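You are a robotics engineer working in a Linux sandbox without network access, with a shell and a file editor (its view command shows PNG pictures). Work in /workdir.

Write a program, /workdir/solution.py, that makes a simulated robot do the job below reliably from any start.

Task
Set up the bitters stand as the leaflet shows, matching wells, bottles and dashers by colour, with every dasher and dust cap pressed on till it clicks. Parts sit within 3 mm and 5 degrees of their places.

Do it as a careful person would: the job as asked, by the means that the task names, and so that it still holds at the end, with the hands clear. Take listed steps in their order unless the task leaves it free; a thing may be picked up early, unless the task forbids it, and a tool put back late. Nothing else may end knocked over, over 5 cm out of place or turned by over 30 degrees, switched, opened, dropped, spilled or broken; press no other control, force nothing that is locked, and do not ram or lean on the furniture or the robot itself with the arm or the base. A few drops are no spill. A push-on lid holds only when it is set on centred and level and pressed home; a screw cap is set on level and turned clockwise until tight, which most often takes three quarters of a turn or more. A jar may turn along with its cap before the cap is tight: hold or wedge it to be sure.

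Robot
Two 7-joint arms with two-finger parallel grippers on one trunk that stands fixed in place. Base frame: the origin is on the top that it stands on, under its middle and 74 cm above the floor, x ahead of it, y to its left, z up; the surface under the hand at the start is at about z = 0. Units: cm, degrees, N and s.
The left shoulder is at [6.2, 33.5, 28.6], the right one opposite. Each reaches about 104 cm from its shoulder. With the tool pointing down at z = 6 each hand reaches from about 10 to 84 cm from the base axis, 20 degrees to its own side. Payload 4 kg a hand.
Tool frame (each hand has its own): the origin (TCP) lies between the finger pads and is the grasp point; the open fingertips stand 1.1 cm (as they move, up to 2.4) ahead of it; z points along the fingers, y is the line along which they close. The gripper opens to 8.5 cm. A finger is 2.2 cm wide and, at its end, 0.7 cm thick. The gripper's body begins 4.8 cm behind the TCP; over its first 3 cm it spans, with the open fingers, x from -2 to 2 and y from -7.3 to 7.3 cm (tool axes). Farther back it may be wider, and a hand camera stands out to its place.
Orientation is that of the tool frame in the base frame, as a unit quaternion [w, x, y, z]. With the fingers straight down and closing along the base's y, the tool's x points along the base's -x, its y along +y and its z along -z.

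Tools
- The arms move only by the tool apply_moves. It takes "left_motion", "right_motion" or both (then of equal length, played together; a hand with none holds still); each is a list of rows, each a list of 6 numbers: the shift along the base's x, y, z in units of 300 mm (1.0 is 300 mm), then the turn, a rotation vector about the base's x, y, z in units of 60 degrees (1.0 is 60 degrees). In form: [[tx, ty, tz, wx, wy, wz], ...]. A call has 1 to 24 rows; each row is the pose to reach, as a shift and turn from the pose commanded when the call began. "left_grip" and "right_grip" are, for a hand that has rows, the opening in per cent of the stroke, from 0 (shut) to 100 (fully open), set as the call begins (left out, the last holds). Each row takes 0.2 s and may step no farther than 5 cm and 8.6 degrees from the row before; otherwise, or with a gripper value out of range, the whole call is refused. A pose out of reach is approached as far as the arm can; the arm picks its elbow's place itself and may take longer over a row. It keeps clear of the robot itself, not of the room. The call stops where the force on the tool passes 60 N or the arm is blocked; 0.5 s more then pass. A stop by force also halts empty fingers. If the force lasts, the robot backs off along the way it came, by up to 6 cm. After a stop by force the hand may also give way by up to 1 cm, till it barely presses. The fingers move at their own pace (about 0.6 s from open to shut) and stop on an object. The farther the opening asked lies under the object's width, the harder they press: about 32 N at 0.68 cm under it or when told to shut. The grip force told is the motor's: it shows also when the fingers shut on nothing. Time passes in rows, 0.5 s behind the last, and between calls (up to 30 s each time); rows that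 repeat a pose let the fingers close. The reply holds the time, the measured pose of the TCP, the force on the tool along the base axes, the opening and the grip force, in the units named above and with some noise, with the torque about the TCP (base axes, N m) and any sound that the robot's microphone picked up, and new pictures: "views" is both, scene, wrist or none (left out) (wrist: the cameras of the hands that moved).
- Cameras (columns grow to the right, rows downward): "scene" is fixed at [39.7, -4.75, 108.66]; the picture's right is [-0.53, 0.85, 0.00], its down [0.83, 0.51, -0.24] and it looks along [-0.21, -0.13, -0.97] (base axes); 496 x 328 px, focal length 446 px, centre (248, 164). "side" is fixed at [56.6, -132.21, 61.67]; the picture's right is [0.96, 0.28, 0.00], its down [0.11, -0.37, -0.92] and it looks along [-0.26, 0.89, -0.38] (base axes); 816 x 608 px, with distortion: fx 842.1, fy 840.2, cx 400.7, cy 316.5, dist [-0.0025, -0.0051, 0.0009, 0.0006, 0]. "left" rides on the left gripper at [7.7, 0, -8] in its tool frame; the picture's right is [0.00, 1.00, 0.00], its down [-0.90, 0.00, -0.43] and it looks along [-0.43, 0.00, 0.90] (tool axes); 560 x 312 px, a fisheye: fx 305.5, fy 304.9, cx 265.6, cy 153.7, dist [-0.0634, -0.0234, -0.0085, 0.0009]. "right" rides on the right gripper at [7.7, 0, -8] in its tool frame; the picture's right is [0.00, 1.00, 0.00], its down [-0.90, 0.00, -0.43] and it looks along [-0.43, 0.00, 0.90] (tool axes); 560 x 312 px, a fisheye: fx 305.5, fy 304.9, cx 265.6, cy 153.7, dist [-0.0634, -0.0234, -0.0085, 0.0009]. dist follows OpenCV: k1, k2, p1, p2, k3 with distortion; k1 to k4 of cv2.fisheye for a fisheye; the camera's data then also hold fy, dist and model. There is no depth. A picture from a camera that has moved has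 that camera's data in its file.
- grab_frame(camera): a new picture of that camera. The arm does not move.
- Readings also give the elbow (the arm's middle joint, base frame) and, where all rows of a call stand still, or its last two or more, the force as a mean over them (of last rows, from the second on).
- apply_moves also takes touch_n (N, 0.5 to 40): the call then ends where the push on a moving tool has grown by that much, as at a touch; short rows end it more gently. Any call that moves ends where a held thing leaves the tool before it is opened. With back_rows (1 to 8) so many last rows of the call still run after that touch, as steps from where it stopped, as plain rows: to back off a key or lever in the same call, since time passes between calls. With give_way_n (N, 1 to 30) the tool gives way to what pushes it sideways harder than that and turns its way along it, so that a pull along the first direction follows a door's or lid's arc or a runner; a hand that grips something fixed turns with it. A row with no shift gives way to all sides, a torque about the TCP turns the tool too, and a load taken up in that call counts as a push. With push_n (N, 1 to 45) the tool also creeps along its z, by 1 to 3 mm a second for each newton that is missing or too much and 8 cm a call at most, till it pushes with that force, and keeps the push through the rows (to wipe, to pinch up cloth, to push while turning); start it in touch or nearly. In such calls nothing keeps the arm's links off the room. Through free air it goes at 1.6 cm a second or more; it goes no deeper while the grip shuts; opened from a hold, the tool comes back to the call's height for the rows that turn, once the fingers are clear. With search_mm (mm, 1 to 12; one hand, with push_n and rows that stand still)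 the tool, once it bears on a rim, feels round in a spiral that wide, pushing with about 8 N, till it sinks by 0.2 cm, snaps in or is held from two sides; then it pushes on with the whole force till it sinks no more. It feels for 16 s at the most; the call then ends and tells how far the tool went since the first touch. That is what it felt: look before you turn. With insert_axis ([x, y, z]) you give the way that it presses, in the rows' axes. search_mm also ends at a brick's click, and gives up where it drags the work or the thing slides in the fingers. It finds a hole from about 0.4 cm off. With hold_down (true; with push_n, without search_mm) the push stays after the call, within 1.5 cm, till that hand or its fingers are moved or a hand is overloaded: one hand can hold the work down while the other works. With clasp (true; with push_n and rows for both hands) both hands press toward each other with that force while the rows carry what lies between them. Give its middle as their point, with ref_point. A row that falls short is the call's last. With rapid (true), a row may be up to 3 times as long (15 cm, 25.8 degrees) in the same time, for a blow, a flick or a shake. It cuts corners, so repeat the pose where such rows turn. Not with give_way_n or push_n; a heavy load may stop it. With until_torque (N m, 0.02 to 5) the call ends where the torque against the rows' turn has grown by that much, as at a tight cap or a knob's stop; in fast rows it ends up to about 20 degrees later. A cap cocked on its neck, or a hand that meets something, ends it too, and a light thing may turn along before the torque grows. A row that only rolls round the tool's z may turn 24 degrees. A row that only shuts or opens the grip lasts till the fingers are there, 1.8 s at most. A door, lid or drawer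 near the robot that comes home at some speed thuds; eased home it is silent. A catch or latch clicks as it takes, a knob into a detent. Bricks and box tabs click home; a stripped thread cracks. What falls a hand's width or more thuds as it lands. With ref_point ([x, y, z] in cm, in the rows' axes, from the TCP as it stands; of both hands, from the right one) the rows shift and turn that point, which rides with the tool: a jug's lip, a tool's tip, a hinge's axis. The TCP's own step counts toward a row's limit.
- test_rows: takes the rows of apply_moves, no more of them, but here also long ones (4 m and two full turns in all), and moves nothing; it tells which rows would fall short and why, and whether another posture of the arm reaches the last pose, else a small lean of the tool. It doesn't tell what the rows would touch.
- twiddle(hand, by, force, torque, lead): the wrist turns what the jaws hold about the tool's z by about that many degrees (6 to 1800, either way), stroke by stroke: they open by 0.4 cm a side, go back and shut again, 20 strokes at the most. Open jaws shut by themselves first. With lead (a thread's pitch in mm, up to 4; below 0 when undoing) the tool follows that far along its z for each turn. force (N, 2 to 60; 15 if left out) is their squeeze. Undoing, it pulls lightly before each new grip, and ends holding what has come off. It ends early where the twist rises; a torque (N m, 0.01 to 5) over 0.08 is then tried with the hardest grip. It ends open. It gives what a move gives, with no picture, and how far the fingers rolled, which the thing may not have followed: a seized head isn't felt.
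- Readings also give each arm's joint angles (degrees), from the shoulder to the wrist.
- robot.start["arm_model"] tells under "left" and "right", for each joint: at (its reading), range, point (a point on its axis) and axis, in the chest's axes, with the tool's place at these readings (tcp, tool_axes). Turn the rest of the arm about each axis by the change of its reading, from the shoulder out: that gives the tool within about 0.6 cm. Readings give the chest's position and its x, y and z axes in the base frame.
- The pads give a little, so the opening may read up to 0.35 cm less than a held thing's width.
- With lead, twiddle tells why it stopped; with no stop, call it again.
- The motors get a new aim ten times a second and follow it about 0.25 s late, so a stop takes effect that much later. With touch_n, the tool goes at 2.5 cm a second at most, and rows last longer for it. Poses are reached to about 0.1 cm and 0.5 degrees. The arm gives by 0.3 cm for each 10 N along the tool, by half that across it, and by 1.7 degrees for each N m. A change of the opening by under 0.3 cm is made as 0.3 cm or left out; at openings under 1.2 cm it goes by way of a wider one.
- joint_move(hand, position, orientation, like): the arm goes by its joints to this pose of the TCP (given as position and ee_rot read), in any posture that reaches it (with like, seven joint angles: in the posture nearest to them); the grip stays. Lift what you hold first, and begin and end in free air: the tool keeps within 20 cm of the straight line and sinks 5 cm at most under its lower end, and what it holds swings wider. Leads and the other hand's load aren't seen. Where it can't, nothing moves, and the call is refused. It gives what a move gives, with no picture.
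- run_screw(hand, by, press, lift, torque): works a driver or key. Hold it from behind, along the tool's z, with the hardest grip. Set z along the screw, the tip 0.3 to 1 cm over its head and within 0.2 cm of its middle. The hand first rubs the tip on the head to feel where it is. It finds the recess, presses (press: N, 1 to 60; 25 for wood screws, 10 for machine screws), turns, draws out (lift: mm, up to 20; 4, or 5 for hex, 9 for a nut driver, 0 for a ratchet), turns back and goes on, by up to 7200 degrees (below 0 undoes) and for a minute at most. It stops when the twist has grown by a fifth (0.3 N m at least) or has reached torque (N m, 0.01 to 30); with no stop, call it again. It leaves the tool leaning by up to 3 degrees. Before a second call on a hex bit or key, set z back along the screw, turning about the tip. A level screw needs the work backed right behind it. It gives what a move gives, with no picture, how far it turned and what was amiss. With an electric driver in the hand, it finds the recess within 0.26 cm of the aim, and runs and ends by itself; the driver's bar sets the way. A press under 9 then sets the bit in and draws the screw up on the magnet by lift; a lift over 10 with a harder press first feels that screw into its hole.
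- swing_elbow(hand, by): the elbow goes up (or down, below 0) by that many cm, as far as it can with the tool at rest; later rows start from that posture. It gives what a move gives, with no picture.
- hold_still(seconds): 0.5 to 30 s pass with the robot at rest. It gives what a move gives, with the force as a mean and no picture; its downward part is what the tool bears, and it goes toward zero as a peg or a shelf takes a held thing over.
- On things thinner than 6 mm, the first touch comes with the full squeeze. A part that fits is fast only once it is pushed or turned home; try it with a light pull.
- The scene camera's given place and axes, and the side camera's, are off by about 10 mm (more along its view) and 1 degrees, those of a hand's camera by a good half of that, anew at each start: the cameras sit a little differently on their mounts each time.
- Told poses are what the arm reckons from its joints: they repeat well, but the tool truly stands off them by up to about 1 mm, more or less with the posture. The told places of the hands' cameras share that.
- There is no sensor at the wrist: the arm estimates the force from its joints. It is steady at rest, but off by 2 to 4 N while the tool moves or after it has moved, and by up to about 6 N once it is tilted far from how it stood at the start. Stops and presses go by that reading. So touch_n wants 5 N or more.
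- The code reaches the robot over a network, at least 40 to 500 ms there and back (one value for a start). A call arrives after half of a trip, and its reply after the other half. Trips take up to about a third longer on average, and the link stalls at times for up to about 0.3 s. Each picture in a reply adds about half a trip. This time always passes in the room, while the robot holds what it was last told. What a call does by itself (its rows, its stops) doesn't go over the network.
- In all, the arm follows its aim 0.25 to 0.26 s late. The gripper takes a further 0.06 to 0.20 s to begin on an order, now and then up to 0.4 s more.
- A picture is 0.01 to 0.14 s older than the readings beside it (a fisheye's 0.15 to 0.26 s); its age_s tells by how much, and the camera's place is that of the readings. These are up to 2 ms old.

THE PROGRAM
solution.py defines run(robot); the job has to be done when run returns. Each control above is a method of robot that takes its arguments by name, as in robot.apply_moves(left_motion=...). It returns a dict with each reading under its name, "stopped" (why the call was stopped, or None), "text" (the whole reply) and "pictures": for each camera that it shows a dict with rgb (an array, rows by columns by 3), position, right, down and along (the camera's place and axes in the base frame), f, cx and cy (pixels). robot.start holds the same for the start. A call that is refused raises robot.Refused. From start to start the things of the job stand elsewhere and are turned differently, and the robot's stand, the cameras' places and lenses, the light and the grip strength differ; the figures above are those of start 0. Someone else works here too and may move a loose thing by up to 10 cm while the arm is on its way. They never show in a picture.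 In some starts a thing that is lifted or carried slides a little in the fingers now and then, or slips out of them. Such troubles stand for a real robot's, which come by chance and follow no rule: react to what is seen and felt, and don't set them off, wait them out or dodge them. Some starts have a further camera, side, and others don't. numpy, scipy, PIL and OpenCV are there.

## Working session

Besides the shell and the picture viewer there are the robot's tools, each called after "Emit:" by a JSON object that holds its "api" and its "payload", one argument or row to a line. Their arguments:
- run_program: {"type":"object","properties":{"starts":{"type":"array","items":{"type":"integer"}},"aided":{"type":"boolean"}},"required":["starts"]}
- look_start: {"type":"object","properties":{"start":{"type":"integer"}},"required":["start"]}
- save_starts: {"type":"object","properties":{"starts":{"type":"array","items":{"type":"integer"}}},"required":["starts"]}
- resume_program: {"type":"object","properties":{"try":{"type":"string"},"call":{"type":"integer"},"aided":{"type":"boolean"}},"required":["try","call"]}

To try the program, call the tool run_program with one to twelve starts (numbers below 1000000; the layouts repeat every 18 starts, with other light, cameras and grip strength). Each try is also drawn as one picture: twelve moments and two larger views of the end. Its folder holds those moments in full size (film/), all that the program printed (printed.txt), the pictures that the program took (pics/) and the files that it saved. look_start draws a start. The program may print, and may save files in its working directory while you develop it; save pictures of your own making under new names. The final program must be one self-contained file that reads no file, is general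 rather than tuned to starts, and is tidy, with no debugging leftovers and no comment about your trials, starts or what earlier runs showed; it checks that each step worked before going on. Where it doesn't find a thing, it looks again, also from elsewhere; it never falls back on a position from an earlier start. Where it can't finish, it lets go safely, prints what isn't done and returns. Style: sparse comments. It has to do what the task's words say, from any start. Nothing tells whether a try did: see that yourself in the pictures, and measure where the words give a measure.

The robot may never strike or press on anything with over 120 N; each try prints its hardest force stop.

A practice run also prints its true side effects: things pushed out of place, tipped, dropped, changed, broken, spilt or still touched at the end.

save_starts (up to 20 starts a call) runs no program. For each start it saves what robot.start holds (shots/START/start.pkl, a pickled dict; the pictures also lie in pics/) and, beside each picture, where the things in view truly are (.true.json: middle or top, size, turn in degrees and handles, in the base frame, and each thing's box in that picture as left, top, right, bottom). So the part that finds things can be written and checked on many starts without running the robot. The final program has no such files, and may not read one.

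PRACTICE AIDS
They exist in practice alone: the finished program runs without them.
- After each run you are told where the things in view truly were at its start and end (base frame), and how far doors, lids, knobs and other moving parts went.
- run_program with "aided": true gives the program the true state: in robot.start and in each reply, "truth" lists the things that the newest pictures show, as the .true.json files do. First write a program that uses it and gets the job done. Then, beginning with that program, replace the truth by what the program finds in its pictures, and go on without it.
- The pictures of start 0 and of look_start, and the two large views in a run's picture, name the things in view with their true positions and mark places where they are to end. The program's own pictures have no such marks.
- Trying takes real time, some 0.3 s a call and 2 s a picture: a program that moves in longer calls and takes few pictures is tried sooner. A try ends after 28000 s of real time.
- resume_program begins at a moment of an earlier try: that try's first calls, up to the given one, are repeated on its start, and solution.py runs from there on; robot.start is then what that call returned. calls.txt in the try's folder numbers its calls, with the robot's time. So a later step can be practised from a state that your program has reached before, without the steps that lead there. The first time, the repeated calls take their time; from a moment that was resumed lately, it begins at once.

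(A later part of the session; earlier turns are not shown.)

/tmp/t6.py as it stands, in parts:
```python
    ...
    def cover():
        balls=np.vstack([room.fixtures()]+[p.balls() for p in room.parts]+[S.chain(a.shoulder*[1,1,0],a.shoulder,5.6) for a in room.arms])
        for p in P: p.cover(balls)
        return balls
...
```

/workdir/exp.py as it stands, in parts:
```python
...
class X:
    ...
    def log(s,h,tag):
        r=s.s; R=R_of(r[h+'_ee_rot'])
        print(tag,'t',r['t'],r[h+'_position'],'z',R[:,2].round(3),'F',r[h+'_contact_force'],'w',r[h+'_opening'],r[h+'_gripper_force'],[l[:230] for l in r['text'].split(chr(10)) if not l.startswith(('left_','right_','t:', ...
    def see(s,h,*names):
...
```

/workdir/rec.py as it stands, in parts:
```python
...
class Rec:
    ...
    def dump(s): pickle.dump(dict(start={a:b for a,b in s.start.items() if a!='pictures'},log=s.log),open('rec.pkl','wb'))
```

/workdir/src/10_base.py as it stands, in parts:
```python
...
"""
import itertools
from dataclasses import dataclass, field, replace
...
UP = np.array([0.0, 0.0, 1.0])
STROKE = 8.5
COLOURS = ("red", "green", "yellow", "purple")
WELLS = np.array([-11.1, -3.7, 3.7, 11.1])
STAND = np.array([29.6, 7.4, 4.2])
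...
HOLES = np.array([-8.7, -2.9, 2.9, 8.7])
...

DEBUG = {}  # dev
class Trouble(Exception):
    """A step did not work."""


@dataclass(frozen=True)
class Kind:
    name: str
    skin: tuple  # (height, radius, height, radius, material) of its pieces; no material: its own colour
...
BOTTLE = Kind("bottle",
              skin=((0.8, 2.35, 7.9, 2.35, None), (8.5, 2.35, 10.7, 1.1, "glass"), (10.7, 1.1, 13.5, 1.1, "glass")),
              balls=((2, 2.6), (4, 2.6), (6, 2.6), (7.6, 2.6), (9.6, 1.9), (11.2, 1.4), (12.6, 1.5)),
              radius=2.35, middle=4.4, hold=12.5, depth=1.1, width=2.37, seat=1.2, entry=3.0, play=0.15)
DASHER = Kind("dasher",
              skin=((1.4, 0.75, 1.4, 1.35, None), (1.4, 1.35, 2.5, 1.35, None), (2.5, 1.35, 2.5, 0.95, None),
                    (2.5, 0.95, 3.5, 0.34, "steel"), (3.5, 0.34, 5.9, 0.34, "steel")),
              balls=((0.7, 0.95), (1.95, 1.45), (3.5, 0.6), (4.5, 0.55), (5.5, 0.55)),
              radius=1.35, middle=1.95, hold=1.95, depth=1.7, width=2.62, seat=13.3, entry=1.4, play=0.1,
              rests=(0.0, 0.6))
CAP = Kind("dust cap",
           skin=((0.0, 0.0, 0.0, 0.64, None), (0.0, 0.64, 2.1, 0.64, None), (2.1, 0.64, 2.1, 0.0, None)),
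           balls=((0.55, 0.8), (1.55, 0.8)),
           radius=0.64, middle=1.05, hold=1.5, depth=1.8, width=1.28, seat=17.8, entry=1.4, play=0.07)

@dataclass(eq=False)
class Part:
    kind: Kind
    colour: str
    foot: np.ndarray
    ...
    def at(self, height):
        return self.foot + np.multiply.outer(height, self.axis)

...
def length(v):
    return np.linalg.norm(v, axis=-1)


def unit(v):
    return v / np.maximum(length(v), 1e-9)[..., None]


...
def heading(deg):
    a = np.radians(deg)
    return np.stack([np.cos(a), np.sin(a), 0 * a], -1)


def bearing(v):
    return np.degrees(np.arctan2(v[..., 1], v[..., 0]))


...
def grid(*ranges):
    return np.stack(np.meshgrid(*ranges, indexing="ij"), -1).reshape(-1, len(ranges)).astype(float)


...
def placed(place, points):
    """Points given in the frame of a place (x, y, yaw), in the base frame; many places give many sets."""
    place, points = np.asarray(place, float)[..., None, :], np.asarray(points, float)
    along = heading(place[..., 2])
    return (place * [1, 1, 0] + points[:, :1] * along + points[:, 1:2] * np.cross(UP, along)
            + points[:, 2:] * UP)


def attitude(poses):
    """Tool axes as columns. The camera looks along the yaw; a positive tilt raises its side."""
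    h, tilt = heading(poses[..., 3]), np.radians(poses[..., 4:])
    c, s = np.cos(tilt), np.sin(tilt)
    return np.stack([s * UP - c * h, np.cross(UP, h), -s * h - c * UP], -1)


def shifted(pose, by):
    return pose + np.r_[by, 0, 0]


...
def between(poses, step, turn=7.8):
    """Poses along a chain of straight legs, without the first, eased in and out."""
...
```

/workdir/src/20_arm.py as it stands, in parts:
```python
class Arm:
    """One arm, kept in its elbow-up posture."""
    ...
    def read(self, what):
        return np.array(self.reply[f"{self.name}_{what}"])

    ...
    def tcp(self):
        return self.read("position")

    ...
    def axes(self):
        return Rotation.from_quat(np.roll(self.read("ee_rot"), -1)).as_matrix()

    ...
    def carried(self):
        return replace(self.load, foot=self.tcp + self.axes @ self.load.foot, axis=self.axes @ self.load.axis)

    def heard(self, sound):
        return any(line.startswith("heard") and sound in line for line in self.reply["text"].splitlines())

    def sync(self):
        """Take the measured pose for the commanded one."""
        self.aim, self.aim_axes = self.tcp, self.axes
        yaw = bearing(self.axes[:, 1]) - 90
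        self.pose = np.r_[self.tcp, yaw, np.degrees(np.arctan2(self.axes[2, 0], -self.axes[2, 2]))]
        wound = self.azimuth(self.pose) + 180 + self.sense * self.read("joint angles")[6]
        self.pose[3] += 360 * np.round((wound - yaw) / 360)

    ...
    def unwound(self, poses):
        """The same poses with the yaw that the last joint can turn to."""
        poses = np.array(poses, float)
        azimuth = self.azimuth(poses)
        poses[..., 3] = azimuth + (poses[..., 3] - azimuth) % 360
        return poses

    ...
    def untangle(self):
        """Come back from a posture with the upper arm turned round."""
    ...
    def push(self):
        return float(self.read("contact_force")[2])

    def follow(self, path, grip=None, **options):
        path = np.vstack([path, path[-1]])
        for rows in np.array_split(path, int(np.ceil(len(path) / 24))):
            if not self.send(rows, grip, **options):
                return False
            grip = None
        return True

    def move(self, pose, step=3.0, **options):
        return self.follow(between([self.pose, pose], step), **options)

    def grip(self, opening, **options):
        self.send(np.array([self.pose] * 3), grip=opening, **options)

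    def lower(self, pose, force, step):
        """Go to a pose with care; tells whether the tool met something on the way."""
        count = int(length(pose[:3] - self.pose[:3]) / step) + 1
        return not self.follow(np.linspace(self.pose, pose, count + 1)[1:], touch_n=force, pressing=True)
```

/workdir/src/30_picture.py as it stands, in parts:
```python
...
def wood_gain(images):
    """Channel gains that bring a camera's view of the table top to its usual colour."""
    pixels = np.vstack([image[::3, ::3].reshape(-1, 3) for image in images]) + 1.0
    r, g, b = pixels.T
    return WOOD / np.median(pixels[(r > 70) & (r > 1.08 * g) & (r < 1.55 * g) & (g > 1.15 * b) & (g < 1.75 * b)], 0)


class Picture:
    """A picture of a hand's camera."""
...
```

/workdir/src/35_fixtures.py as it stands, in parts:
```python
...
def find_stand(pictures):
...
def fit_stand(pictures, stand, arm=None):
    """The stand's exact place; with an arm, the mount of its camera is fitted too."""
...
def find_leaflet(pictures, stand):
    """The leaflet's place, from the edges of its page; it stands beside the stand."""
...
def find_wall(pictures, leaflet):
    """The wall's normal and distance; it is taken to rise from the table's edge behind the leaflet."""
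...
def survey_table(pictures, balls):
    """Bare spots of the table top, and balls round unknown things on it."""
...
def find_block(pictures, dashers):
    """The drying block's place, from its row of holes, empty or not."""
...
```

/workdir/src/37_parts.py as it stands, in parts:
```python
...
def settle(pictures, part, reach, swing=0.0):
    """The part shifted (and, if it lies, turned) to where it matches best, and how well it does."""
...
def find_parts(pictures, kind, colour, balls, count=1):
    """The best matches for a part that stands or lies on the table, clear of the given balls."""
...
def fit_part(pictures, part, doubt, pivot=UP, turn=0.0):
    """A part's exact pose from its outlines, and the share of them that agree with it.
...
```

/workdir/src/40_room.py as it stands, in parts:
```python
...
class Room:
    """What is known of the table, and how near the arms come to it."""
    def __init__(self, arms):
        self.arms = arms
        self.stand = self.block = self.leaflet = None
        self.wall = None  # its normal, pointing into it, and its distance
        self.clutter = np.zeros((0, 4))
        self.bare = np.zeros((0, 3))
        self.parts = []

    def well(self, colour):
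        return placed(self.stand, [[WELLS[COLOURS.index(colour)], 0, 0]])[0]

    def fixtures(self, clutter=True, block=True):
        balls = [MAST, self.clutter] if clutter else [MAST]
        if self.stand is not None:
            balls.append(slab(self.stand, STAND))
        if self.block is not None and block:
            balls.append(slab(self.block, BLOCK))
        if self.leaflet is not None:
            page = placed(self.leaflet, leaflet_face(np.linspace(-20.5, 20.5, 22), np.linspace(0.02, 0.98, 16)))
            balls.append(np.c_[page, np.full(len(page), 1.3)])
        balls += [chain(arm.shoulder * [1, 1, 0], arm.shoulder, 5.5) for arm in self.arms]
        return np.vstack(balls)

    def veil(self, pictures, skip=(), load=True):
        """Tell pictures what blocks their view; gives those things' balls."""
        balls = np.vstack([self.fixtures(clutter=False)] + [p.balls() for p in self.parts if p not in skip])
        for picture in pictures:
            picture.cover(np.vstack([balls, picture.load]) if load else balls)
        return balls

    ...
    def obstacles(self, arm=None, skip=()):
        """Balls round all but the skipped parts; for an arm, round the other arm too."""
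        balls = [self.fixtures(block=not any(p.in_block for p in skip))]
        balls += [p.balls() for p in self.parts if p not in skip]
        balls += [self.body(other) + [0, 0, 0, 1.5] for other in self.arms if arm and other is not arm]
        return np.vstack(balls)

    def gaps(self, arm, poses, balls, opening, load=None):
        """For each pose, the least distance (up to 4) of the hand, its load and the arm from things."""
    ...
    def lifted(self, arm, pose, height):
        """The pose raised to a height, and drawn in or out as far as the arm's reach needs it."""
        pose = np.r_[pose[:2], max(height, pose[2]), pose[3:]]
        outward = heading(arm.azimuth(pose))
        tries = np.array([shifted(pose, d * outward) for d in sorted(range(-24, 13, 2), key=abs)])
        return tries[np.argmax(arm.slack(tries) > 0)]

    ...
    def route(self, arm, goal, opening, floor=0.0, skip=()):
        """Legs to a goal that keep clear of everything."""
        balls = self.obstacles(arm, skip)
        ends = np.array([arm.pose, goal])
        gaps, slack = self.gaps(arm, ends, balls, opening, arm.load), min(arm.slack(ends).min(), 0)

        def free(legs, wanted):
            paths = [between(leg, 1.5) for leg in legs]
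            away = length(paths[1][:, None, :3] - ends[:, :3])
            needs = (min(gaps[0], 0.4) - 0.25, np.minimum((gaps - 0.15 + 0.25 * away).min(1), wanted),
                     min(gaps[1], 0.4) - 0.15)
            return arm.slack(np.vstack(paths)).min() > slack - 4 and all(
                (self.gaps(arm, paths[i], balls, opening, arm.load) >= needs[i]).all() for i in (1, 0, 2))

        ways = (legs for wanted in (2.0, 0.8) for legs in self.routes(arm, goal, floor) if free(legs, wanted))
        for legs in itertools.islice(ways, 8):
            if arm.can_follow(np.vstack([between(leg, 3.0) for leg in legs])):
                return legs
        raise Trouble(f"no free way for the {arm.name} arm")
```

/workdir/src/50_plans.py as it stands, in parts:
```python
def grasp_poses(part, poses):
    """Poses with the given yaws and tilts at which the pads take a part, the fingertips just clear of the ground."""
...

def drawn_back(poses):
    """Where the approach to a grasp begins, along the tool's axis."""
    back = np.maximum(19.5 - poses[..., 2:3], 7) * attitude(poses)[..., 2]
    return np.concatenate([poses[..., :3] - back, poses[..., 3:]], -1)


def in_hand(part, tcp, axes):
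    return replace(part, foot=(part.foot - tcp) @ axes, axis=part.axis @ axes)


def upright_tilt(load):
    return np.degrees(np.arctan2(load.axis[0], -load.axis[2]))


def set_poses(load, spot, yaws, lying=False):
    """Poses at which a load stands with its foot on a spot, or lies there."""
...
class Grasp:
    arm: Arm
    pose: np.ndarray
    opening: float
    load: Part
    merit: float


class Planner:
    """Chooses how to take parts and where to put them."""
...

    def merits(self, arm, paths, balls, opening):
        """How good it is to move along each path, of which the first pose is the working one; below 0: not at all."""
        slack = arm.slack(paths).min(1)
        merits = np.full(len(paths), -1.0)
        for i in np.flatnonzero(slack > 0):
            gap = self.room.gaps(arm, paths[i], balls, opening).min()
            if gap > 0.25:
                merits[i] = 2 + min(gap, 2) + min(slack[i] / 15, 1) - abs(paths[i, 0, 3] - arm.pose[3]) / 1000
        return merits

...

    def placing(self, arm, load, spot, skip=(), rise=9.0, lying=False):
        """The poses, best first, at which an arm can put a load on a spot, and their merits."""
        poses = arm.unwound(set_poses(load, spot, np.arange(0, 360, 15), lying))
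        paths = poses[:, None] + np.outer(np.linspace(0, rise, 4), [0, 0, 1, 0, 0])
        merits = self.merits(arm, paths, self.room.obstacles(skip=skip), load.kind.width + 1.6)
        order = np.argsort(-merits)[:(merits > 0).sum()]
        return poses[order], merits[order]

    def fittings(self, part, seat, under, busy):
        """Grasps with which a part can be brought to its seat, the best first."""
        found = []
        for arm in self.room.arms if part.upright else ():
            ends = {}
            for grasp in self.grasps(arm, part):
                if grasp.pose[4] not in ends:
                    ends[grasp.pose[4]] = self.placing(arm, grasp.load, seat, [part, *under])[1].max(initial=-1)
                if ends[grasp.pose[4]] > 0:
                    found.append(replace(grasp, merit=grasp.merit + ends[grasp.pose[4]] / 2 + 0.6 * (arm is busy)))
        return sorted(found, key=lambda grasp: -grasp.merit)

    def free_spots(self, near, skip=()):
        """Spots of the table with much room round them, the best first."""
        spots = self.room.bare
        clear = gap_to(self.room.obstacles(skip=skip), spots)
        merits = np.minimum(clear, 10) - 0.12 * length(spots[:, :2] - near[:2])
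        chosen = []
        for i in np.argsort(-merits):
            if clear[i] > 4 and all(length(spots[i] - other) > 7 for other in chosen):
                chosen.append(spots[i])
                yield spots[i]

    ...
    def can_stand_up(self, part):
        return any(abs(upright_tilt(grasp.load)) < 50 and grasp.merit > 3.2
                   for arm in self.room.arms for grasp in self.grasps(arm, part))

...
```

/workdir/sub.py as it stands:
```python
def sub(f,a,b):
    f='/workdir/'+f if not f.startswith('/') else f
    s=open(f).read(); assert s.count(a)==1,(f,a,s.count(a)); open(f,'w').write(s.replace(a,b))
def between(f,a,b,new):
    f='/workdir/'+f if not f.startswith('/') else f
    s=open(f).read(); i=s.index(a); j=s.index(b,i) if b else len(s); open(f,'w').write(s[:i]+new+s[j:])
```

View /workdir/v/a.png

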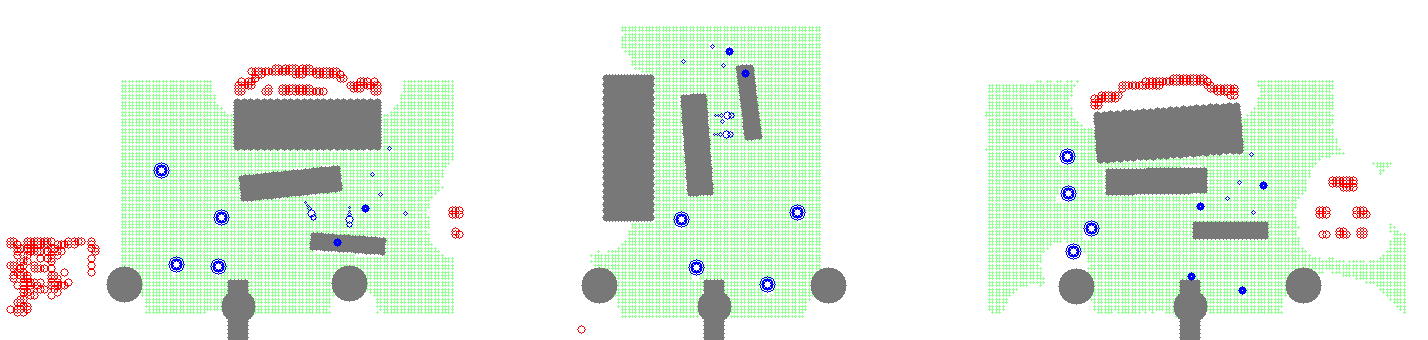

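```bash
cd /workdir && python3 - <<'E'
from sub import *
f='src/50_plans.py'
between(f,'def drawn_back','def in_hand','''def drawn_back(pose, by):
    return shifted(pose, -by * attitude(pose)[:, 2])


''')
sub(f,'''    pose: np.ndarray
    opening: float''','''    part: Part
    pose: np.ndarray
    start: np.ndarray  # where the approach begins
    opening: float''')
between(f,'    def merits','    def placing','''    def merit(self, arm, path, balls, opening):
        """How good it is to work at the first pose of a path; below 0: it can't be done."""
        slack = arm.slack(path).min()
        gap = self.room.gaps(arm, path, balls, opening).min() if slack > 0 else -1
        if gap < -0.1:
            return -1.0
        return 3 + np.interp(gap, [-0.1, 0.5, 1.5], [-1, 1.2, 2]) + min(slack / 12, 1) - abs(path[0, 3] - arm.pose[3]) / 1000

    def grasps(self, arm, part):
        """The ways in which an arm can take a part, the best first."""
        if part.upright:
            tries = grid([0], [0], [0], np.arange(0, 360, 15), np.arange(-30, 31, 15))
        else:
            tries = grid([0], [0], [0], bearing(part.axis) + [0, 180], np.arange(-60, 61, 15))
        poses, raised = grasp_poses(part, tries)
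        poses = arm.unwound(poses[raised < 0.7])
        balls, grasps = self.room.obstacles(skip=[part]), []
        for pose in poses[arm.slack(poses) > 0]:
            start = self.room.lifted(arm, drawn_back(pose, max(19.5 - pose[2], 8)), 0)
            path = np.vstack([[drawn_back(pose, by) for by in (0, 1.5, 3)], np.linspace(drawn_back(pose, 6), start, 4),
                              [shifted(pose, by * UP) for by in (3, 6)]])
            load = in_hand(part, pose[:3], attitude(pose))
            for spare in (2.2, 1.3, 0.7):
                merit = self.merit(arm, path, balls, part.kind.width + spare)
                if merit > 0:
                    lean = abs(pose[4]) / (20 if part.upright else 90)
                    grasps.append(Grasp(arm, part, pose, start, part.kind.width + spare, load, merit + spare / 2 - lean))
                if merit > 5:
                    break
        return sorted(grasps, key=lambda grasp: -grasp.merit)

''')
sub(f,'''        merits = self.merits(arm, paths, self.room.obstacles(skip=skip), load.kind.width + 1.6)
''','''        balls = self.room.obstacles(skip=skip)
        merits = np.array([self.merit(arm, path, balls, load.kind.width + 1.6) for path in paths])
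''')
sub(f,'+ 0.6 * (arm is busy)','+ 1.0 * (arm is busy)')
sub(f,'grasp.merit > 3.2','grasp.merit > 5')
sub(f,'''        merits = np.minimum(clear, 10) - 0.12 * length(spots[:, :2] - near[:2])''','''        merits = np.minimum(clear, 10) - 0.1 * length(spots[:, :2] - near[:2]) - 0.1 * length(spots[:, :2] - self.room.stand[:2])''')
E
cat > src/60_job.py <<'E'
class Eyes:
    """Keeps the room up to date from the hands' pictures."""

    def __init__(self, robot, room):
        self.robot, self.room = robot, room

    def look(self, arm):
        return Picture(arm, self.robot.grab_frame(camera=arm.name)["pictures"][arm.name])

    def find_fixtures(self, pictures):
        """Tells whether the stand and the leaflet are known now."""
        room = self.room
        room.veil(pictures)
        room.stand = find_stand(pictures)
        if room.stand is not None:
            room.leaflet = find_leaflet(pictures, room.stand)
        if room.leaflet is not None:
            room.wall = find_wall(pictures, room.leaflet)
        return room.leaflet is not None

    def follow_stand(self, pictures, arm=None):
        room = self.room
        stand, room.stand = room.stand, None
        try:
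            room.veil(pictures)
            stand = fit_stand(pictures, stand, arm)
        finally:
            room.stand = stand

    def take_stock(self, pictures):
        """Find all parts afresh; those that are home stay with the stand. Tells whether none is missing."""
        room = self.room
        room.parts, room.block, room.stand, stand = [], None, None, room.stand
        room.veil(pictures)
        found = find_stand(pictures)
        room.stand = stand if found is None else found
        self.follow_stand(pictures)
        for (kind, colour), part in room.home.items():
            if length((part.foot - room.well(colour))[:2]) > 0.4:
                part.foot = room.seat(kind, colour)
        room.parts = list(room.home.values())
        for kind in (BOTTLE, DASHER):
            balls = room.veil(pictures)
            for colour in room.wanting(kind):
                room.parts += find_parts(pictures, kind, colour, balls)
        room.veil(pictures)
        room.block = find_block(pictures, [p for p in room.parts if p.in_block])
        for part in room.loose(DASHER) if room.block is not None else ():
            holes = placed(room.block, np.outer(HOLES, [1, 0, 0]))
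            off = length((holes - part.foot)[:, :2])
            if part.upright and not part.in_block and off.min() < 1.5:
                part.foot = holes[off.argmin()] + DASHER.rests[1] * UP
        room.parts += find_parts(pictures, CAP, "black", room.veil(pictures), len(room.wanting(CAP)))
        room.bare, room.clutter = survey_table(pictures, room.veil(pictures))
        return len(room.parts) == 3 * len(COLOURS)

    def track(self, pictures, part, reach, least=0.4):
        """Bring a part's place up to date; tells whether it is still about there."""
        self.room.veil(pictures, [part])
        found, score = settle(pictures, part, reach, 8) if reach else (part, 1.0)
        doubt = [0.3, 0.3, 0.06] if reach else [0.15, 0.15, 0.08]
        found, agreement = fit_part(pictures, found, doubt, UP, 0 if part.upright else 4)
        LOG("track", part, (found.foot - part.foot).round(2), round(score, 2), round(agreement, 2))  # dev
        if score < 0.3 or agreement < least:
            return False
        part.foot, part.axis = found.foot, found.axis
        return True

    def check_load(self, picture):
        """Bring the place of a part in the fingers up to date."""
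        arm = picture.arm
        picture.cover(np.zeros((0, 4)))
        found, agreement = fit_part([picture], arm.carried(), [0.08, 0.08, 0.08], arm.axes[:, 1], 1.0)
        load = in_hand(found, arm.tcp, arm.axes)
        LOG("load", (load.foot - arm.load.foot).round(2), round(upright_tilt(load) - upright_tilt(arm.load), 1), round(agreement, 2))  # dev
        if agreement > 0.3:
            arm.load = load


class Job:
    def __init__(self, robot):
        self.arms = [Arm(robot, name) for name in ("left", "right")]
        self.room = Room(self.arms)
        self.eyes, self.planner = Eyes(robot, self.room), Planner(self.room)
        self.busy = None  # the arm at work; the other one is in its berth
        self.rounds = 0

    def travel(self, arm, goal, floor=19.0, opening=None):
        for leg in self.room.route(arm, goal, opening or arm.opening, floor):
            if abs(leg[0] - leg[-1]).max() > 0.02:
                arm.follow(between(leg, 3.2 if arm.load else 4.4), grip=opening)
                opening = None
        if opening:
            arm.grip(opening)

    def park(self, arm):
        berth = self.room.berth(arm)
        if length(berth[:3] - arm.pose[:3]) > 15:
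            self.travel(arm, berth)

    def use(self, arm):
        if arm is not self.busy:
            self.park(self.arms[arm is self.arms[0]])
            self.busy = arm

    def views(self, arm, poses):
        """Pictures from those of some poses that the arm can get to."""
        pictures = []
        for pose in poses:
            pose = self.room.lifted(arm, arm.unwound(pose), 0)
            if arm.slack(pose) > 0 and self.room.gaps(arm, pose[None], self.room.obstacles(), STROKE)[0] > 1.5:
                self.use(arm)
                with contextlib.suppress(NoWay):
                    self.travel(arm, pose, opening=STROKE)
                    pictures.append(self.eyes.look(arm))
        return pictures

    def first_look(self):
        """Turn each hand round above the table, to find the stand and the leaflet."""
        pictures = []
        for arm in self.arms:
            arm.gain = wood_gain([arm.robot.start["pictures"][arm.name]["rgb"]])
            pictures.append(Picture(arm, arm.robot.start["pictures"][arm.name]))
            arm.move(self.room.lifted(arm, arm.pose, 37))
            arm.untangle()
        for turns in ([45, 135, 225, 315], [90, 180, 270]):
            for arm in self.arms:
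                azimuth = arm.azimuth(arm.pose)
                for turn in turns[::1 if arm.pose[3] - azimuth < 180 else -1]:
                    arm.move(np.r_[arm.pose[:3], azimuth + turn, 0 if turns[0] == 45 else 15])
                    pictures.append(self.eyes.look(arm))
                arm.gain = wood_gain([p.data["rgb"] for p in pictures if p.arm is arm])
            if self.eyes.find_fixtures(pictures):
                return pictures
        raise Trouble("the stand and its leaflet are not to be seen")

    def over_stand(self, arm, shots):
        stand = self.room.stand
        azimuth = bearing(np.r_[stand[:2], 0] - arm.shoulder)
        return [np.r_[placed(stand, [[along, 0, height]])[0], azimuth + turn, 0] for along, height, turn in shots]

    def over_table(self, arm):
        """Poses that show the arm's side of the table, other ones each time."""
        side, twist = np.sign(arm.shoulder[1]), 50 * self.rounds
        shift = [5 * np.sin(self.rounds * 2.0), 8 * np.sin(self.rounds * 1.3), 0, twist, 0]
        poses = np.array([(52, 20, 36, 200, 0), (38, 24, 34, 180, 0), (38, 28, 32, 270, 0), (28, 6, 30, 120, 0)])
        return (poses + shift) * [1, side, 1, side, 1]

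    def calibrate(self, pictures):
        """Fit each hand's camera to the stand's rings, seen from all round."""
        for arm in self.arms[::-1]:
            pictures += self.views(arm, self.over_table(arm))
            pictures += self.views(arm, self.over_stand(arm, [(0, 24, 40), (5, 18, 110), (-5, 24, 180), (-5, 18, 250),
                                                              (5, 24, 320)]))
            self.eyes.follow_stand([p for p in pictures if p.arm is arm], arm)
        return pictures

    def survey(self, pictures=()):
        pictures = list(pictures)
        for _ in range(3):
            if pictures and self.eyes.take_stock(pictures):
                return
            self.rounds += 1
            for arm in sorted(self.arms, key=lambda arm: arm is not self.busy):
                pictures += self.views(arm, [*self.over_table(arm), *self.over_stand(arm, [(0, 27, 90 + 70 * self.rounds)])])
        self.eyes.take_stock(pictures)

    def pick(self, grasps):
        """Take a part with the first of some grasps that the arm has a way to."""
        for grasp in grasps[:30:5]:
            self.use(grasp.arm)
            with contextlib.suppress(NoWay):
                self.travel(grasp.arm, grasp.start, opening=grasp.opening)
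                break
        else:
            raise Trouble(f"there is no way to the {grasp.part}")
        arm, part = grasp.arm, grasp.part
        LOG("pick", part, arm.name, grasp.pose.round(1), grasp.opening, round(grasp.merit, 1))  # dev
        pictures = [self.eyes.look(arm)]
        if not self.eyes.track(pictures, part, 0.9):
            raise Trouble(f"the {part} is no longer where it was")

        def aim():
            turn = 0 if part.upright else (bearing(part.axis) - grasp.pose[3] + 90) % 180 - 90
            return grasp_poses(part, grasp.pose + [0, 0, 0, turn, 0])[0]

        above = 0.7 * (part.balls()[:, 2].max() - aim()[2]) + 4.5
        arm.move(drawn_back(aim(), max(above, 3)))
        if arm.lower(aim(), 9, 0.45):
            raise Trouble(f"the fingers met something on their way to the {part}")
        pictures.append(self.eyes.look(arm))
        if not self.eyes.track(pictures, part, 0):
            raise Trouble(f"the {part} is not between the fingers")
        if abs(aim() - arm.pose)[:3].max() > 0.08:
            arm.move(aim(), 0.3)
        load = in_hand(part, arm.tcp, arm.axes)
        arm.grip(0, pressing=True)
        LOG("grip", arm.opening, arm.read("gripper_force"), load.foot.round(2))  # dev
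        if abs(arm.opening - part.kind.width) > 0.25:
            arm.grip(grasp.opening, pressing=True)
            raise Trouble(f"the fingers did not close on the {part}")
        arm.load = replace(load, foot=load.foot * [1, 0, 1], axis=unit(load.axis * [1, 0, 1]))
        self.room.parts.remove(part)
        arm.move(shifted(arm.pose, 2.5 * UP), 1.0)
        return arm

    def carry(self, arm, poses, rise):
        """Bring the load over the first of some poses that the arm has a way to."""
        for pose in poses[:12:2]:
            with contextlib.suppress(NoWay):
                self.travel(arm, shifted(pose, rise * UP), floor=0)
                return pose
        raise Trouble(f"there is no way to carry the {arm.load}")

    def release(self, arm, spare=1.6):
        """Open the fingers and draw them off the part."""
        part = arm.carried()
        arm.grip(part.kind.width + spare, pressing=True)
        arm.load = None
        self.room.parts.append(part)
        arm.move(drawn_back(arm.pose, 6 if part.kind is DASHER else 4), 1.5)
        return part

    def set_down(self, arm, spot, yaw=None):
        """Stand the load on a spot, or lay it there with the tool at a yaw."""
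        lying = yaw is not None
        poses = self.planner.placing(arm, arm.load, spot, lying=lying)[0]
        if lying:
            poses = poses[np.argsort(abs((poses[:, 3] - yaw + 180) % 360 - 180))]
        yaw = self.carry(arm, poses, 3)[3]
        self.eyes.check_load(self.eyes.look(arm))
        pose = set_poses(arm.load, spot, yaw, lying)[0]
        arm.move(shifted(pose, 0.8 * UP), 1.0)
        if not arm.lower(shifted(pose, -1.0 * UP), 5, 0.08):
            raise Trouble(f"the {arm.load} did not come to rest")
        LOG("set down", arm.tcp[2] - pose[2], arm.push())  # dev
        arm.move(shifted(arm.pose, 0.02 * UP), pressing=True)
        part = self.release(arm)
        part.axis = unit(part.axis * [1, 1, 0]) if lying else UP
        part.foot[2] = part.kind.radius * lying

    def target(self, pictures, kind, colour):
        """Where a part's foot is to go, from a look at what takes it."""
        if kind is BOTTLE:
            self.eyes.follow_stand(pictures)
            return self.room.seat(kind, colour)
        under = self.room.home[KINDS[KINDS.index(kind) - 1], colour]
        if not self.eyes.track(pictures, under, 0, 0.3):
            raise Trouble(f"the {under} is not where it belongs")
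        return np.r_[under.foot[:2], kind.seat]

    def insert(self, arm, colour):
        """Bring the load to its seat, press it home and let go."""
        kind = arm.load.kind
        poses = self.planner.placing(arm, arm.load, self.room.seat(kind, colour), self.room.stack(colour))[0]
        yaw = self.carry(arm, poses, kind.entry + 5.5)[3]
        pictures = []
        for rise in (0.6, 0.4):
            pictures.append(self.eyes.look(arm))
            self.eyes.check_load(pictures[-1])
            pose = set_poses(arm.load, self.target(pictures, kind, colour), yaw)[0]
            arm.move(shifted(pose, (kind.entry + rise) * UP), 1.5)
        pose = self.feel_in(arm, pose)
        clicked = kind is BOTTLE or self.press(arm, (21, 26))
        arm.move(shifted(arm.pose, 0.025 * max(arm.push(), 0) * UP), pressing=True)
        part = self.release(arm)
        part.foot[2], part.axis = kind.seat, UP
        if not clicked and not self.press_from_above(arm, part):
            print(f"No click was heard from the {part}.")
        self.room.home[kind, colour] = part

    def feel_in(self, arm, pose):
        """Lower the load into its seat; where it lands on the rim, try round about."""
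        kind = arm.load.kind
        hops = [0 * UP] + [r * 1.3 * kind.play * heading(a + pose[3]) for r in (1, 2, 3) for a in np.arange(0, 360, 60 / r)]
        for hop in hops:
            aim = shifted(pose, hop)
            if hop.any():
                arm.move(shifted(arm.pose, 0.35 * UP), pressing=True)
                arm.move(np.r_[aim[:2], arm.pose[2:]])
            touched = arm.lower(shifted(aim, -1.2 * UP), 6, 0.11)
            LOG("feel", hop[:2].round(2), "dz", round(arm.tcp[2] - pose[2], 2), arm.read("contact_force"), (arm.tcp - aim[:3])[:2].round(2))  # dev
            if not touched:
                break
            if arm.tcp[2] - pose[2] < 0.45 * kind.entry:
                return aim
        arm.move(shifted(pose, (kind.entry + 2) * UP), 1.0)
        raise Trouble(f"the {arm.load} did not go in")

    def press(self, arm, forces):
        """Push down with one force after the other; tells whether it clicked."""
        for force in forces:
            give = np.interp(abs(arm.pose[4]), [0, 30], [0.03, 0.026])
            goal = np.r_[arm.pose[:2], arm.aim[2] - 0.08 - give * max(force - arm.push(), 0), arm.pose[3:]]
            arm.follow(np.linspace(np.r_[goal[:2], arm.aim[2], goal[3:]], goal, 6)[1:], pressing=True)
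            LOG("press", force, arm.read("contact_force"), arm.tcp[2], arm.heard("snap"))  # dev
            if arm.heard("snap"):
                return True
        return False

    def press_from_above(self, arm, part):
        """Press on a part's top with the shut fingertips."""
        top = part.at(part.kind.skin[-1][2])
        pose = np.r_[top + 2.4 * UP, arm.pose[3], 0]
        arm.move(np.r_[arm.pose[:2], pose[2] + 2, arm.pose[3:]])
        arm.move(shifted(pose, 1.5 * UP), grip=0)
        arm.grip(0)
        clicked = arm.lower(shifted(pose, -0.6 * UP), 7, 0.12) and self.press(arm, (24, 34))
        arm.move(shifted(pose, 3 * UP), 1.0)
        return clicked

    def shift(self, part, wanted):
        """Move a part to a free spot, if there is a way to."""
        for grasp, spot, yaw in self.planner.shift(part, wanted):
            LOG("shift", part, spot, yaw)  # dev
            self.set_down(self.pick([grasp]), spot, yaw)
            return True
        return False

    def fittings(self, part, colour):
        return self.planner.fittings(part, self.room.seat(part.kind, colour), self.room.stack(colour), self.busy)

    def step(self, kind):
        """Fit one part of a kind, or else make way for that."""
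        room = self.room
        pairs = [(part, room.wanting(kind)[0] if kind is CAP else part.colour) for part in room.loose(kind)]
        if not pairs:
            raise Trouble(f"a {kind.name} is missing")
        ways = [(grasps, colour) for part, colour in pairs if (grasps := self.fittings(part, colour))]
        if ways:
            grasps, colour = max(ways, key=lambda way: way[0][0].merit)
            if grasps[0].merit > 5 or len(ways) == len(pairs):
                return self.insert(self.pick(grasps), colour)
        for part, colour in pairs:
            if self.shift(part, lambda moved: self.fittings(moved, colour)):
                return
        for other in room.loose():
            if any(0 < length(other.centre - part.centre) < 12 for part, _ in pairs) and self.shift(other, bool):
                return
        raise Trouble(f"no {kind.name} is within reach")

    def recover(self):
        """Put down what is in the fingers and take the hand up."""
        for arm in self.arms:
            arm.reply = arm.robot.hold_still(seconds=0.5)
            arm.sync()
            if arm.load and arm.opening < arm.load.kind.width - 0.3:
                arm.load = None
            if arm.load:
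                spot = next(self.planner.free_spots(arm.tcp))
                self.set_down(arm, spot, None if abs(upright_tilt(arm.load)) < 62 else arm.pose[3])
            if arm.pose[2] < 19:
                arm.move(drawn_back(arm.pose, 5), 1.5)

    def work(self):
        self.survey(self.calibrate(self.first_look()))
        setbacks = 0
        while kinds := [kind for kind in KINDS if self.room.wanting(kind)]:
            try:
                self.step(kinds[0])
            except Trouble as trouble:
                print(f"Setback: {trouble}.")
                setbacks += 1
                if setbacks > MOST_SETBACKS:
                    raise
                self.recover()
                self.survey()
        self.park(self.busy)


def run(robot):
    Job(robot).work()
E
python3 - <<'E'
import sys; sys.path.insert(0,'/workdir')
from sub import *
sub('src/10_base.py','import itertools','import contextlib\nimport itertools')
sub('src/10_base.py','''    """A step did not work."""
''','''    """A step did not work."""


class NoWay(Trouble):
    """An arm has no free way to a pose."""
''')
sub('src/10_base.py','''

@dataclass(eq=False)
class Part:''','''KINDS = (BOTTLE, DASHER, CAP)


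@dataclass(eq=False)
class Part:''')
sub('src/10_base.py','STROKE = 8.5\n','STROKE = 8.5\nMOST_SETBACKS = 4\n')
sub('src/10_base.py','DEBUG = {}  # dev\n','DEBUG = {}  # dev\nLOG = print  # dev\n')
f='src/40_room.py'
sub(f,'raise Trouble(f"no free way','raise NoWay(f"no free way')
sub(f,'''        self.parts = []
''','''        self.parts = []  # all but the one in the fingers
        self.home = {}  # the fitted ones, by kind and the colour of their well
''')
sub(f,'''    def fixtures(''','''    def seat(self, kind, colour):
        return self.well(colour) + kind.seat * UP

    def stack(self, colour):
        return [part for (_, well), part in self.home.items() if well == colour]

    def wanting(self, kind):
        return [colour for colour in COLOURS if (kind, colour) not in self.home]

    def loose(self, kind=None):
        return [p for p in self.parts if p not in self.home.values() and kind in (None, p.kind)]

    def fixtures(''')
E
grep -n "print(" src/3*.py | cut -c1-90; cat build.py
```

```text
src/35_fixtures.py:58:    print("stand", place, score)  # dev
src/35_fixtures.py:99:    print("fit_stand", stand, arm.mount.round(2).tolist() if arm els
src/35_fixtures.py:129:    print("leaflet", place, score)  # dev
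src/35_fixtures.py:167:    print("block", place, score)  # dev
src/37_parts.py:92:        if o: print("  ", kind.name, colour, spot[:2], o)  # dev
import glob,sys,re
dev='final' not in sys.argv
out=[]
for f in sorted(glob.glob('/workdir/src/*.py')):
    if not dev and 'dev' in f.split('/')[-1]: continue
    t=open(f).read()
    if not dev: t=''.join(l for l in t.splitlines(True) if not l.rstrip().endswith('# dev'))
    out.append(t.strip('\n'))
open('/workdir/solution.py','w').write('\n\n\n'.join(out)+'\n')
```

```bash
cd /workdir && sed -i -E 's/(^ *|if o: )print\((.*# dev)$/\1LOG(\2/' src/2*.py src/3*.py && sed -i 's/^LOG = print  # dev/LOG = lambda *a: None  # dev/' src/10_base.py && cat > src/90_dev.py <<'E'
import pickle, time, traceback, os, glob, copy
np.set_printoptions(precision=2, suppress=True, linewidth=200)
class Spy:
    def __init__(s, robot):
        s.r, s.n, s.t, s.Refused = robot, 0, 0.0, robot.Refused
        s.start = robot.start
    def __getattr__(s, name):
        f = getattr(s.r, name)
        def call(**k):
            s.n += 1
            r = f(**k); s.t = r.get("t", s.t)
            odd = [l for l in r["text"].splitlines() if l.startswith("heard")]
            if r.get("stopped") and "as much as was asked" not in r["stopped"]: odd.append(r["stopped"])
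            if odd and name != "test_rows": LOG(name, *odd)
            if name == "test_rows" and "fall short" in r["text"]: LOG("test_rows", r["text"][:150].replace("\n", " "))
            return r
        return call
def LOG(*a):
    with open("log.txt", "a") as f: print(f"[{SPY.n} {SPY.t:.0f}s]", *a, file=f)
_print = print
def print(*a):
    _print(f"[{SPY.n}]", *a); LOG("PRINT", *a)
def _state(job):
    r = job.room
    parts = [(p.kind.name, p.colour, p.foot, p.axis, next((c for (k, c), q in r.home.items() if q is p), None)) for p in r.parts]
    return dict(stand=r.stand, block=r.block, leaflet=r.leaflet, wall=r.wall, clutter=r.clutter, bare=r.bare, parts=parts,
                arms=[(a.mount, a.gain) for a in job.arms], busy=job.busy and job.busy.name, model=SPY.start["arm_model"], t=SPY.t, n=SPY.n)
_step, _look, _run = Job.step, Eyes.look, run
def step(job, kind):
    pickle.dump(_state(job), open(f"state_{SPY.n:04d}.pkl", "wb")); t0 = time.process_time()
    _step(job, kind)
Job.step = step
def look(eyes, arm):
    p = _look(eyes, arm); pickle.dump((_state(JOB), arm.opening, arm.load and (arm.load.kind.name, arm.load.colour, arm.load.foot, arm.load.axis)), open(f"pics/{SPY.n:03d}.pkl" if os.path.isdir("pics") else f"look_{SPY.n:03d}.pkl", "wb"))
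    return p
Eyes.look = look
_init = Job.__init__
def init(job, robot):
    global JOB; JOB = job; _init(job, robot)
Job.__init__ = init
def run(robot):
    global SPY; SPY = Spy(robot); t0 = time.time()
    if "arm_model" not in robot.start:
        st = pickle.load(open(open("/workdir/resume.txt").read().strip(), "rb")); SPY.n = st["n"]
        SPY.start = dict(SPY.hold_still(seconds=0.5), arm_model=st["model"])
        def prepare(job):
            r = job.room; K = {k.name: k for k in KINDS}
            for k in "stand block leaflet wall clutter bare".split(): setattr(r, k, st[k])
            for kind, colour, foot, axis, well in st["parts"]:
                r.parts.append(Part(K[kind], colour, foot, axis))
                if well: r.home[K[kind], well] = r.parts[-1]
            for a, (m, g) in zip(job.arms, st["arms"]):
                a.mount, a.gain = m, g
                if a.name == st["busy"]: job.busy = a
        Job.prepare = prepare
    try: _run(SPY)
    except Exception as e:
        print("CRASH", repr(e), [(f.name, f.lineno) for f in traceback.extract_tb(e.__traceback__)][-5:]); LOG(traceback.format_exc())
    print(f"end: home {len(JOB.room.home)}, sim {SPY.t:.0f}s real {time.time() - t0:.0f}s cpu {time.process_time():.0f}s")
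E
python3 - <<'E'
from sub import *
sub('src/60_job.py','''    def work(self):
        self.survey(self.calibrate(self.first_look()))
''','''    def prepare(self):
        self.survey(self.calibrate(self.first_look()))

    def work(self):
        self.prepare()
''')
E
python3 build.py && python3 -c "import solution"
```

```text
(no output)
```

Emit:
{"api": "run_program", "payload": {
  "starts": [36,39]
}}

```text
start 36: the program crashed; ended at 33 s after 18 calls; force stops 0; side effects: none; picture: runs/018_start36/film.png
truly, at the start (base frame, cm): bitters stand middle [27.5, -4.1, 2.1], turned -44.0 degrees; red bitters bottle middle [7.2, -8.4, 6.8], turned -96.0 degrees; green bitters bottle middle [11.7, 20.4, 6.8], turned 31.0 degrees; yellow bitters bottle middle [1.3, 13.4, 6.8], turned 135.0 degrees; purple bitters bottle middle [10.0, 0.2, 6.8], turned -137.0 degrees; red dasher middle [32.5, -21.8, 3.0], turned 101.0 degrees; dust cap middle [48.5, -25.8, 1.1], turned 154.0 degrees; green dasher middle [19.8, -18.5, 3.0], turned -2.0 degrees; dust cap middle [45.3, -19.9, 1.1], turned 112.0 degrees; yellow dasher middle [40.1, -47.6, 3.0], turned 103.0 degrees; dust cap middle [44.3, -24.4, 1.1], turned 92.0 degrees; purple dasher middle [32.8, -29.6, 3.6], turned 135.0 degrees; dust cap middle [53.0, -26.5, 1.1], turned 146.0 degrees; white button middle [53.6, -51.1, 0.9], turned -45.0 degrees; red button middle [57.5, -54.9, 0.9], turned -45.0 degrees; yellow button middle [61.4, -58.8, 0.9], turned -45.0 degrees
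truly, at the end (base frame, cm): bitters stand middle [27.5, -4.1, 2.1], turned -44.0 degrees; red bitters bottle middle [7.2, -8.4, 6.8], turned -96.0 degrees; green bitters bottle middle [11.7, 20.4, 6.8], turned 31.0 degrees; yellow bitters bottle middle [1.3, 13.4, 6.8], turned 135.0 degrees; purple bitters bottle middle [10.0, 0.2, 6.8], turned -137.0 degrees; red dasher middle [32.5, -21.8, 3.0], turned 101.0 degrees; dust cap middle [48.5, -25.8, 1.1], turned 154.0 degrees; green dasher middle [19.8, -18.5, 3.0], turned -2.0 degrees; dust cap middle [45.3, -19.9, 1.1], turned 112.0 degrees; yellow dasher middle [40.1, -47.6, 3.0], turned 103.0 degrees; dust cap middle [44.3, -24.4, 1.1], turned 92.0 degrees; purple dasher middle [32.8, -29.6, 3.6], turned 135.0 degrees; dust cap middle [53.0, -26.5, 1.1], turned 146.0 degrees; leaflet middle [42.4, 8.3, 13.3], turned -42.0 degrees; white button middle [53.6, -51.1, 0.9], turned -45.0 degrees; red button middle [57.5, -54.9, 0.9], turned -45.0 degrees
[18] CRASH TypeError("print() got an unexpected keyword argument 'file'") [('prepare', 1476), ('first_look', 1253), ('find_fixtures', 1134), ('find_stand', 495), ('LOG', 1516)]
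Traceback (most recent call last):
  File "solution.py", line 1553, in run
    try: _run(SPY)
         ~~~~^^^^^
  File "solution.py", line 1495, in run
    Job(robot).work()
    ~~~~~~~~~~~~~~~^^
  File "solution.py", line 1479, in work
    self.prepare()
    ~~~~~~~~~~~~^^
  File "solution.py", line 1476, in prepare
    self.survey(self.calibrate(self.first_look()))
                               ~~~~~~~~~~~~~~~^^
  File "solution.py", line 1253, in first_look
    if self.eyes.find_fixtures(pictures):
       ~~~~~~~~~~~~~~~~~~~~~~~^^^^^^^^^^
  File "solution.py", line 1134, in find_fixtures
    room.stand = find_stand(pictures)
                 ~~~~~~~~~~^^^^^^^^^^
  File "solution.py", line 495, in find_stand
    LOG("stand", place, score)  # dev
    ~~~^^^^^^^^^^^^^^^^^^^^^^^
  File "solution.py", line 1516, in LOG
    with open("log.txt", "a") as f: print(f"[{SPY.n} {SPY.t:.0f}s]", *a, file=f)
                                    ~~~~~^^^^^^^^^^^^^^^^^^^^^^^^^^^^^^^^^^^^^^^
TypeError: print() got an unexpected keyword argument 'file'

During handling of the above exception, another exception occurred:

Traceback (most recent call last):
  File "solution.py", line 1555, in run
    print("CRASH", repr(e), [(f.name, f.lineno) for f in traceback.extract_tb(e.__traceback__)][-5:]); LOG(traceback.format_exc())
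    ~~~~~^^^^^^^^^^^^^^^^^^^^^^^^^^^^^^^^^^^^^^^^^^^^^^^^^^^^^^^^^^^^^^^^^^^^^^^^^^^^^^^^^^^^^^^^^^^^
  File "solution.py", line 1519, in print
    _print(f"[{SPY.n}]", *a); LOG("PRINT", *a)
                              ~~~^^^^^^^^^^^^^
  File "solution.py", line 1516, in LOG
    with open("log.txt", "a") as f: print(f"[{SPY.n} {SPY.t:.0f}s]", *a, file=f)
                                    ~~~~~^^^^^^^^^^^^^^^^^^^^^^^^^^^^^^^^^^^^^^^
TypeError: print() got an unexpected keyword argument 'file'

start 39: the program crashed; ended at 33 s after 18 calls; force stops 0; side effects: none; picture: runs/018_start39/film.png
truly, at the start (base frame, cm): bitters stand middle [32.0, -3.2, 2.1], turned -88.0 degrees; red bitters bottle middle [12.8, 13.1, 6.8], turned 125.0 degrees; green bitters bottle middle [26.7, 33.0, 6.8], turned 97.0 degrees; yellow bitters bottle middle [8.5, 24.3, 6.8], turned -171.0 degrees; purple bitters bottle middle [39.3, 19.9, 6.8], turned -46.0 degrees; red dasher middle [29.1, -22.8, 3.0], turned -155.0 degrees; dust cap middle [41.7, -18.9, 1.1], turned 123.0 degrees; green dasher middle [21.3, -9.8, 3.0], turned 75.0 degrees; dust cap middle [39.3, -36.8, 1.1], turned -154.0 degrees; yellow dasher middle [30.4, -34.9, 1.3], turned -91.0 degrees; dust cap middle [51.2, -22.6, 1.1], turned -123.0 degrees; purple dasher middle [16.1, -18.4, 3.0], turned 147.0 degrees; dust cap middle [37.4, -27.3, 1.1], turned -175.0 degrees; leaflet middle [58.5, 3.0, 13.3], turned -95.0 degrees; nozzle middle [36.3, -58.6, 2.5], turned 172.0 degrees; nozzle rest middle [36.3, -59.5, 0.7], turned -90.0 degrees
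truly, at the end (base frame, cm): bitters stand middle [32.0, -3.2, 2.1], turned -88.0 degrees; red bitters bottle middle [12.8, 13.1, 6.8], turned 125.0 degrees; green bitters bottle middle [26.7, 33.0, 6.8], turned 97.0 degrees; yellow bitters bottle middle [8.5, 24.3, 6.8], turned -171.0 degrees; purple bitters bottle middle [39.3, 19.9, 6.8], turned -46.0 degrees; red dasher middle [29.1, -22.8, 3.0], turned -155.0 degrees; dust cap middle [41.7, -18.9, 1.1], turned 123.0 degrees; green dasher middle [21.3, -9.8, 3.0], turned 75.0 degrees; dust cap middle [39.3, -36.8, 1.1], turned -154.0 degrees; yellow dasher middle [30.4, -34.9, 1.3], turned -91.0 degrees; dust cap middle [51.2, -22.6, 1.1], turned -123.0 degrees; purple dasher middle [16.1, -18.4, 3.0], turned 147.0 degrees; dust cap middle [37.4, -27.3, 1.1], turned -175.0 degrees; leaflet middle [58.5, 3.0, 13.3], turned -95.0 degrees; nozzle middle [36.3, -58.6, 2.5], turned 172.0 degrees; nozzle rest middle [36.3, -59.5, 0.7], turned -90.0 degrees
[18] CRASH TypeError("print() got an unexpected keyword argument 'file'") [('prepare', 1476), ('first_look', 1253), ('find_fixtures', 1134), ('find_stand', 495), ('LOG', 1516)]
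Traceback (most recent call last):
  File "solution.py", line 1553, in run
    try: _run(SPY)
         ~~~~^^^^^
  File "solution.py", line 1495, in run
    Job(robot).work()
    ~~~~~~~~~~~~~~~^^
  File "solution.py", line 1479, in work
    self.prepare()
    ~~~~~~~~~~~~^^
  File "solution.py", line 1476, in prepare
    self.survey(self.calibrate(self.first_look()))
                               ~~~~~~~~~~~~~~~^^
  File "solution.py", line 1253, in first_look
    if self.eyes.find_fixtures(pictures):
       ~~~~~~~~~~~~~~~~~~~~~~~^^^^^^^^^^
  File "solution.py", line 1134, in find_fixtures
    room.stand = find_stand(pictures)
                 ~~~~~~~~~~^^^^^^^^^^
  File "solution.py", line 495, in find_stand
    LOG("stand", place, score)  # dev
    ~~~^^^^^^^^^^^^^^^^^^^^^^^
  File "solution.py", line 1516, in LOG
    with open("log.txt", "a") as f: print(f"[{SPY.n} {SPY.t:.0f}s]", *a, file=f)
                                    ~~~~~^^^^^^^^^^^^^^^^^^^^^^^^^^^^^^^^^^^^^^^
TypeError: print() got an unexpected keyword argument 'file'

During handling of the above exception, another exception occurred:

Traceback (most recent call last):
  File "solution.py", line 1555, in run
    print("CRASH", repr(e), [(f.name, f.lineno) for f in traceback.extract_tb(e.__traceback__)][-5:]); LOG(traceback.format_exc())
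    ~~~~~^^^^^^^^^^^^^^^^^^^^^^^^^^^^^^^^^^^^^^^^^^^^^^^^^^^^^^^^^^^^^^^^^^^^^^^^^^^^^^^^^^^^^^^^^^^^
  File "solution.py", line 1519, in print
    _print(f"[{SPY.n}]", *a); LOG("PRINT", *a)
                              ~~~^^^^^^^^^^^^^
  File "solution.py", line 1516, in LOG
    with open("log.txt", "a") as f: print(f"[{SPY.n} {SPY.t:.0f}s]", *a, file=f)
                                    ~~~~~^^^^^^^^^^^^^^^^^^^^^^^^^^^^^^^^^^^^^^^
TypeError: print() got an unexpected keyword argument 'file'
```

```bash
cd /workdir && sed -i 's/as f: print(f"\[{SPY.n} /as f: _print(f"[{SPY.n} /' src/90_dev.py && python3 build.py && wc -l src/*.py && python3 -m pyflakes solution.py 2>&1 | head
```

```text
  173 src/10_base.py
  154 src/20_arm.py
  104 src/30_picture.py
  168 src/35_fixtures.py
  168 src/37_parts.py
  196 src/40_room.py
  143 src/50_plans.py
  375 src/60_job.py
   59 src/90_dev.py
 1540 total
python3.13: No module named pyflakes
```

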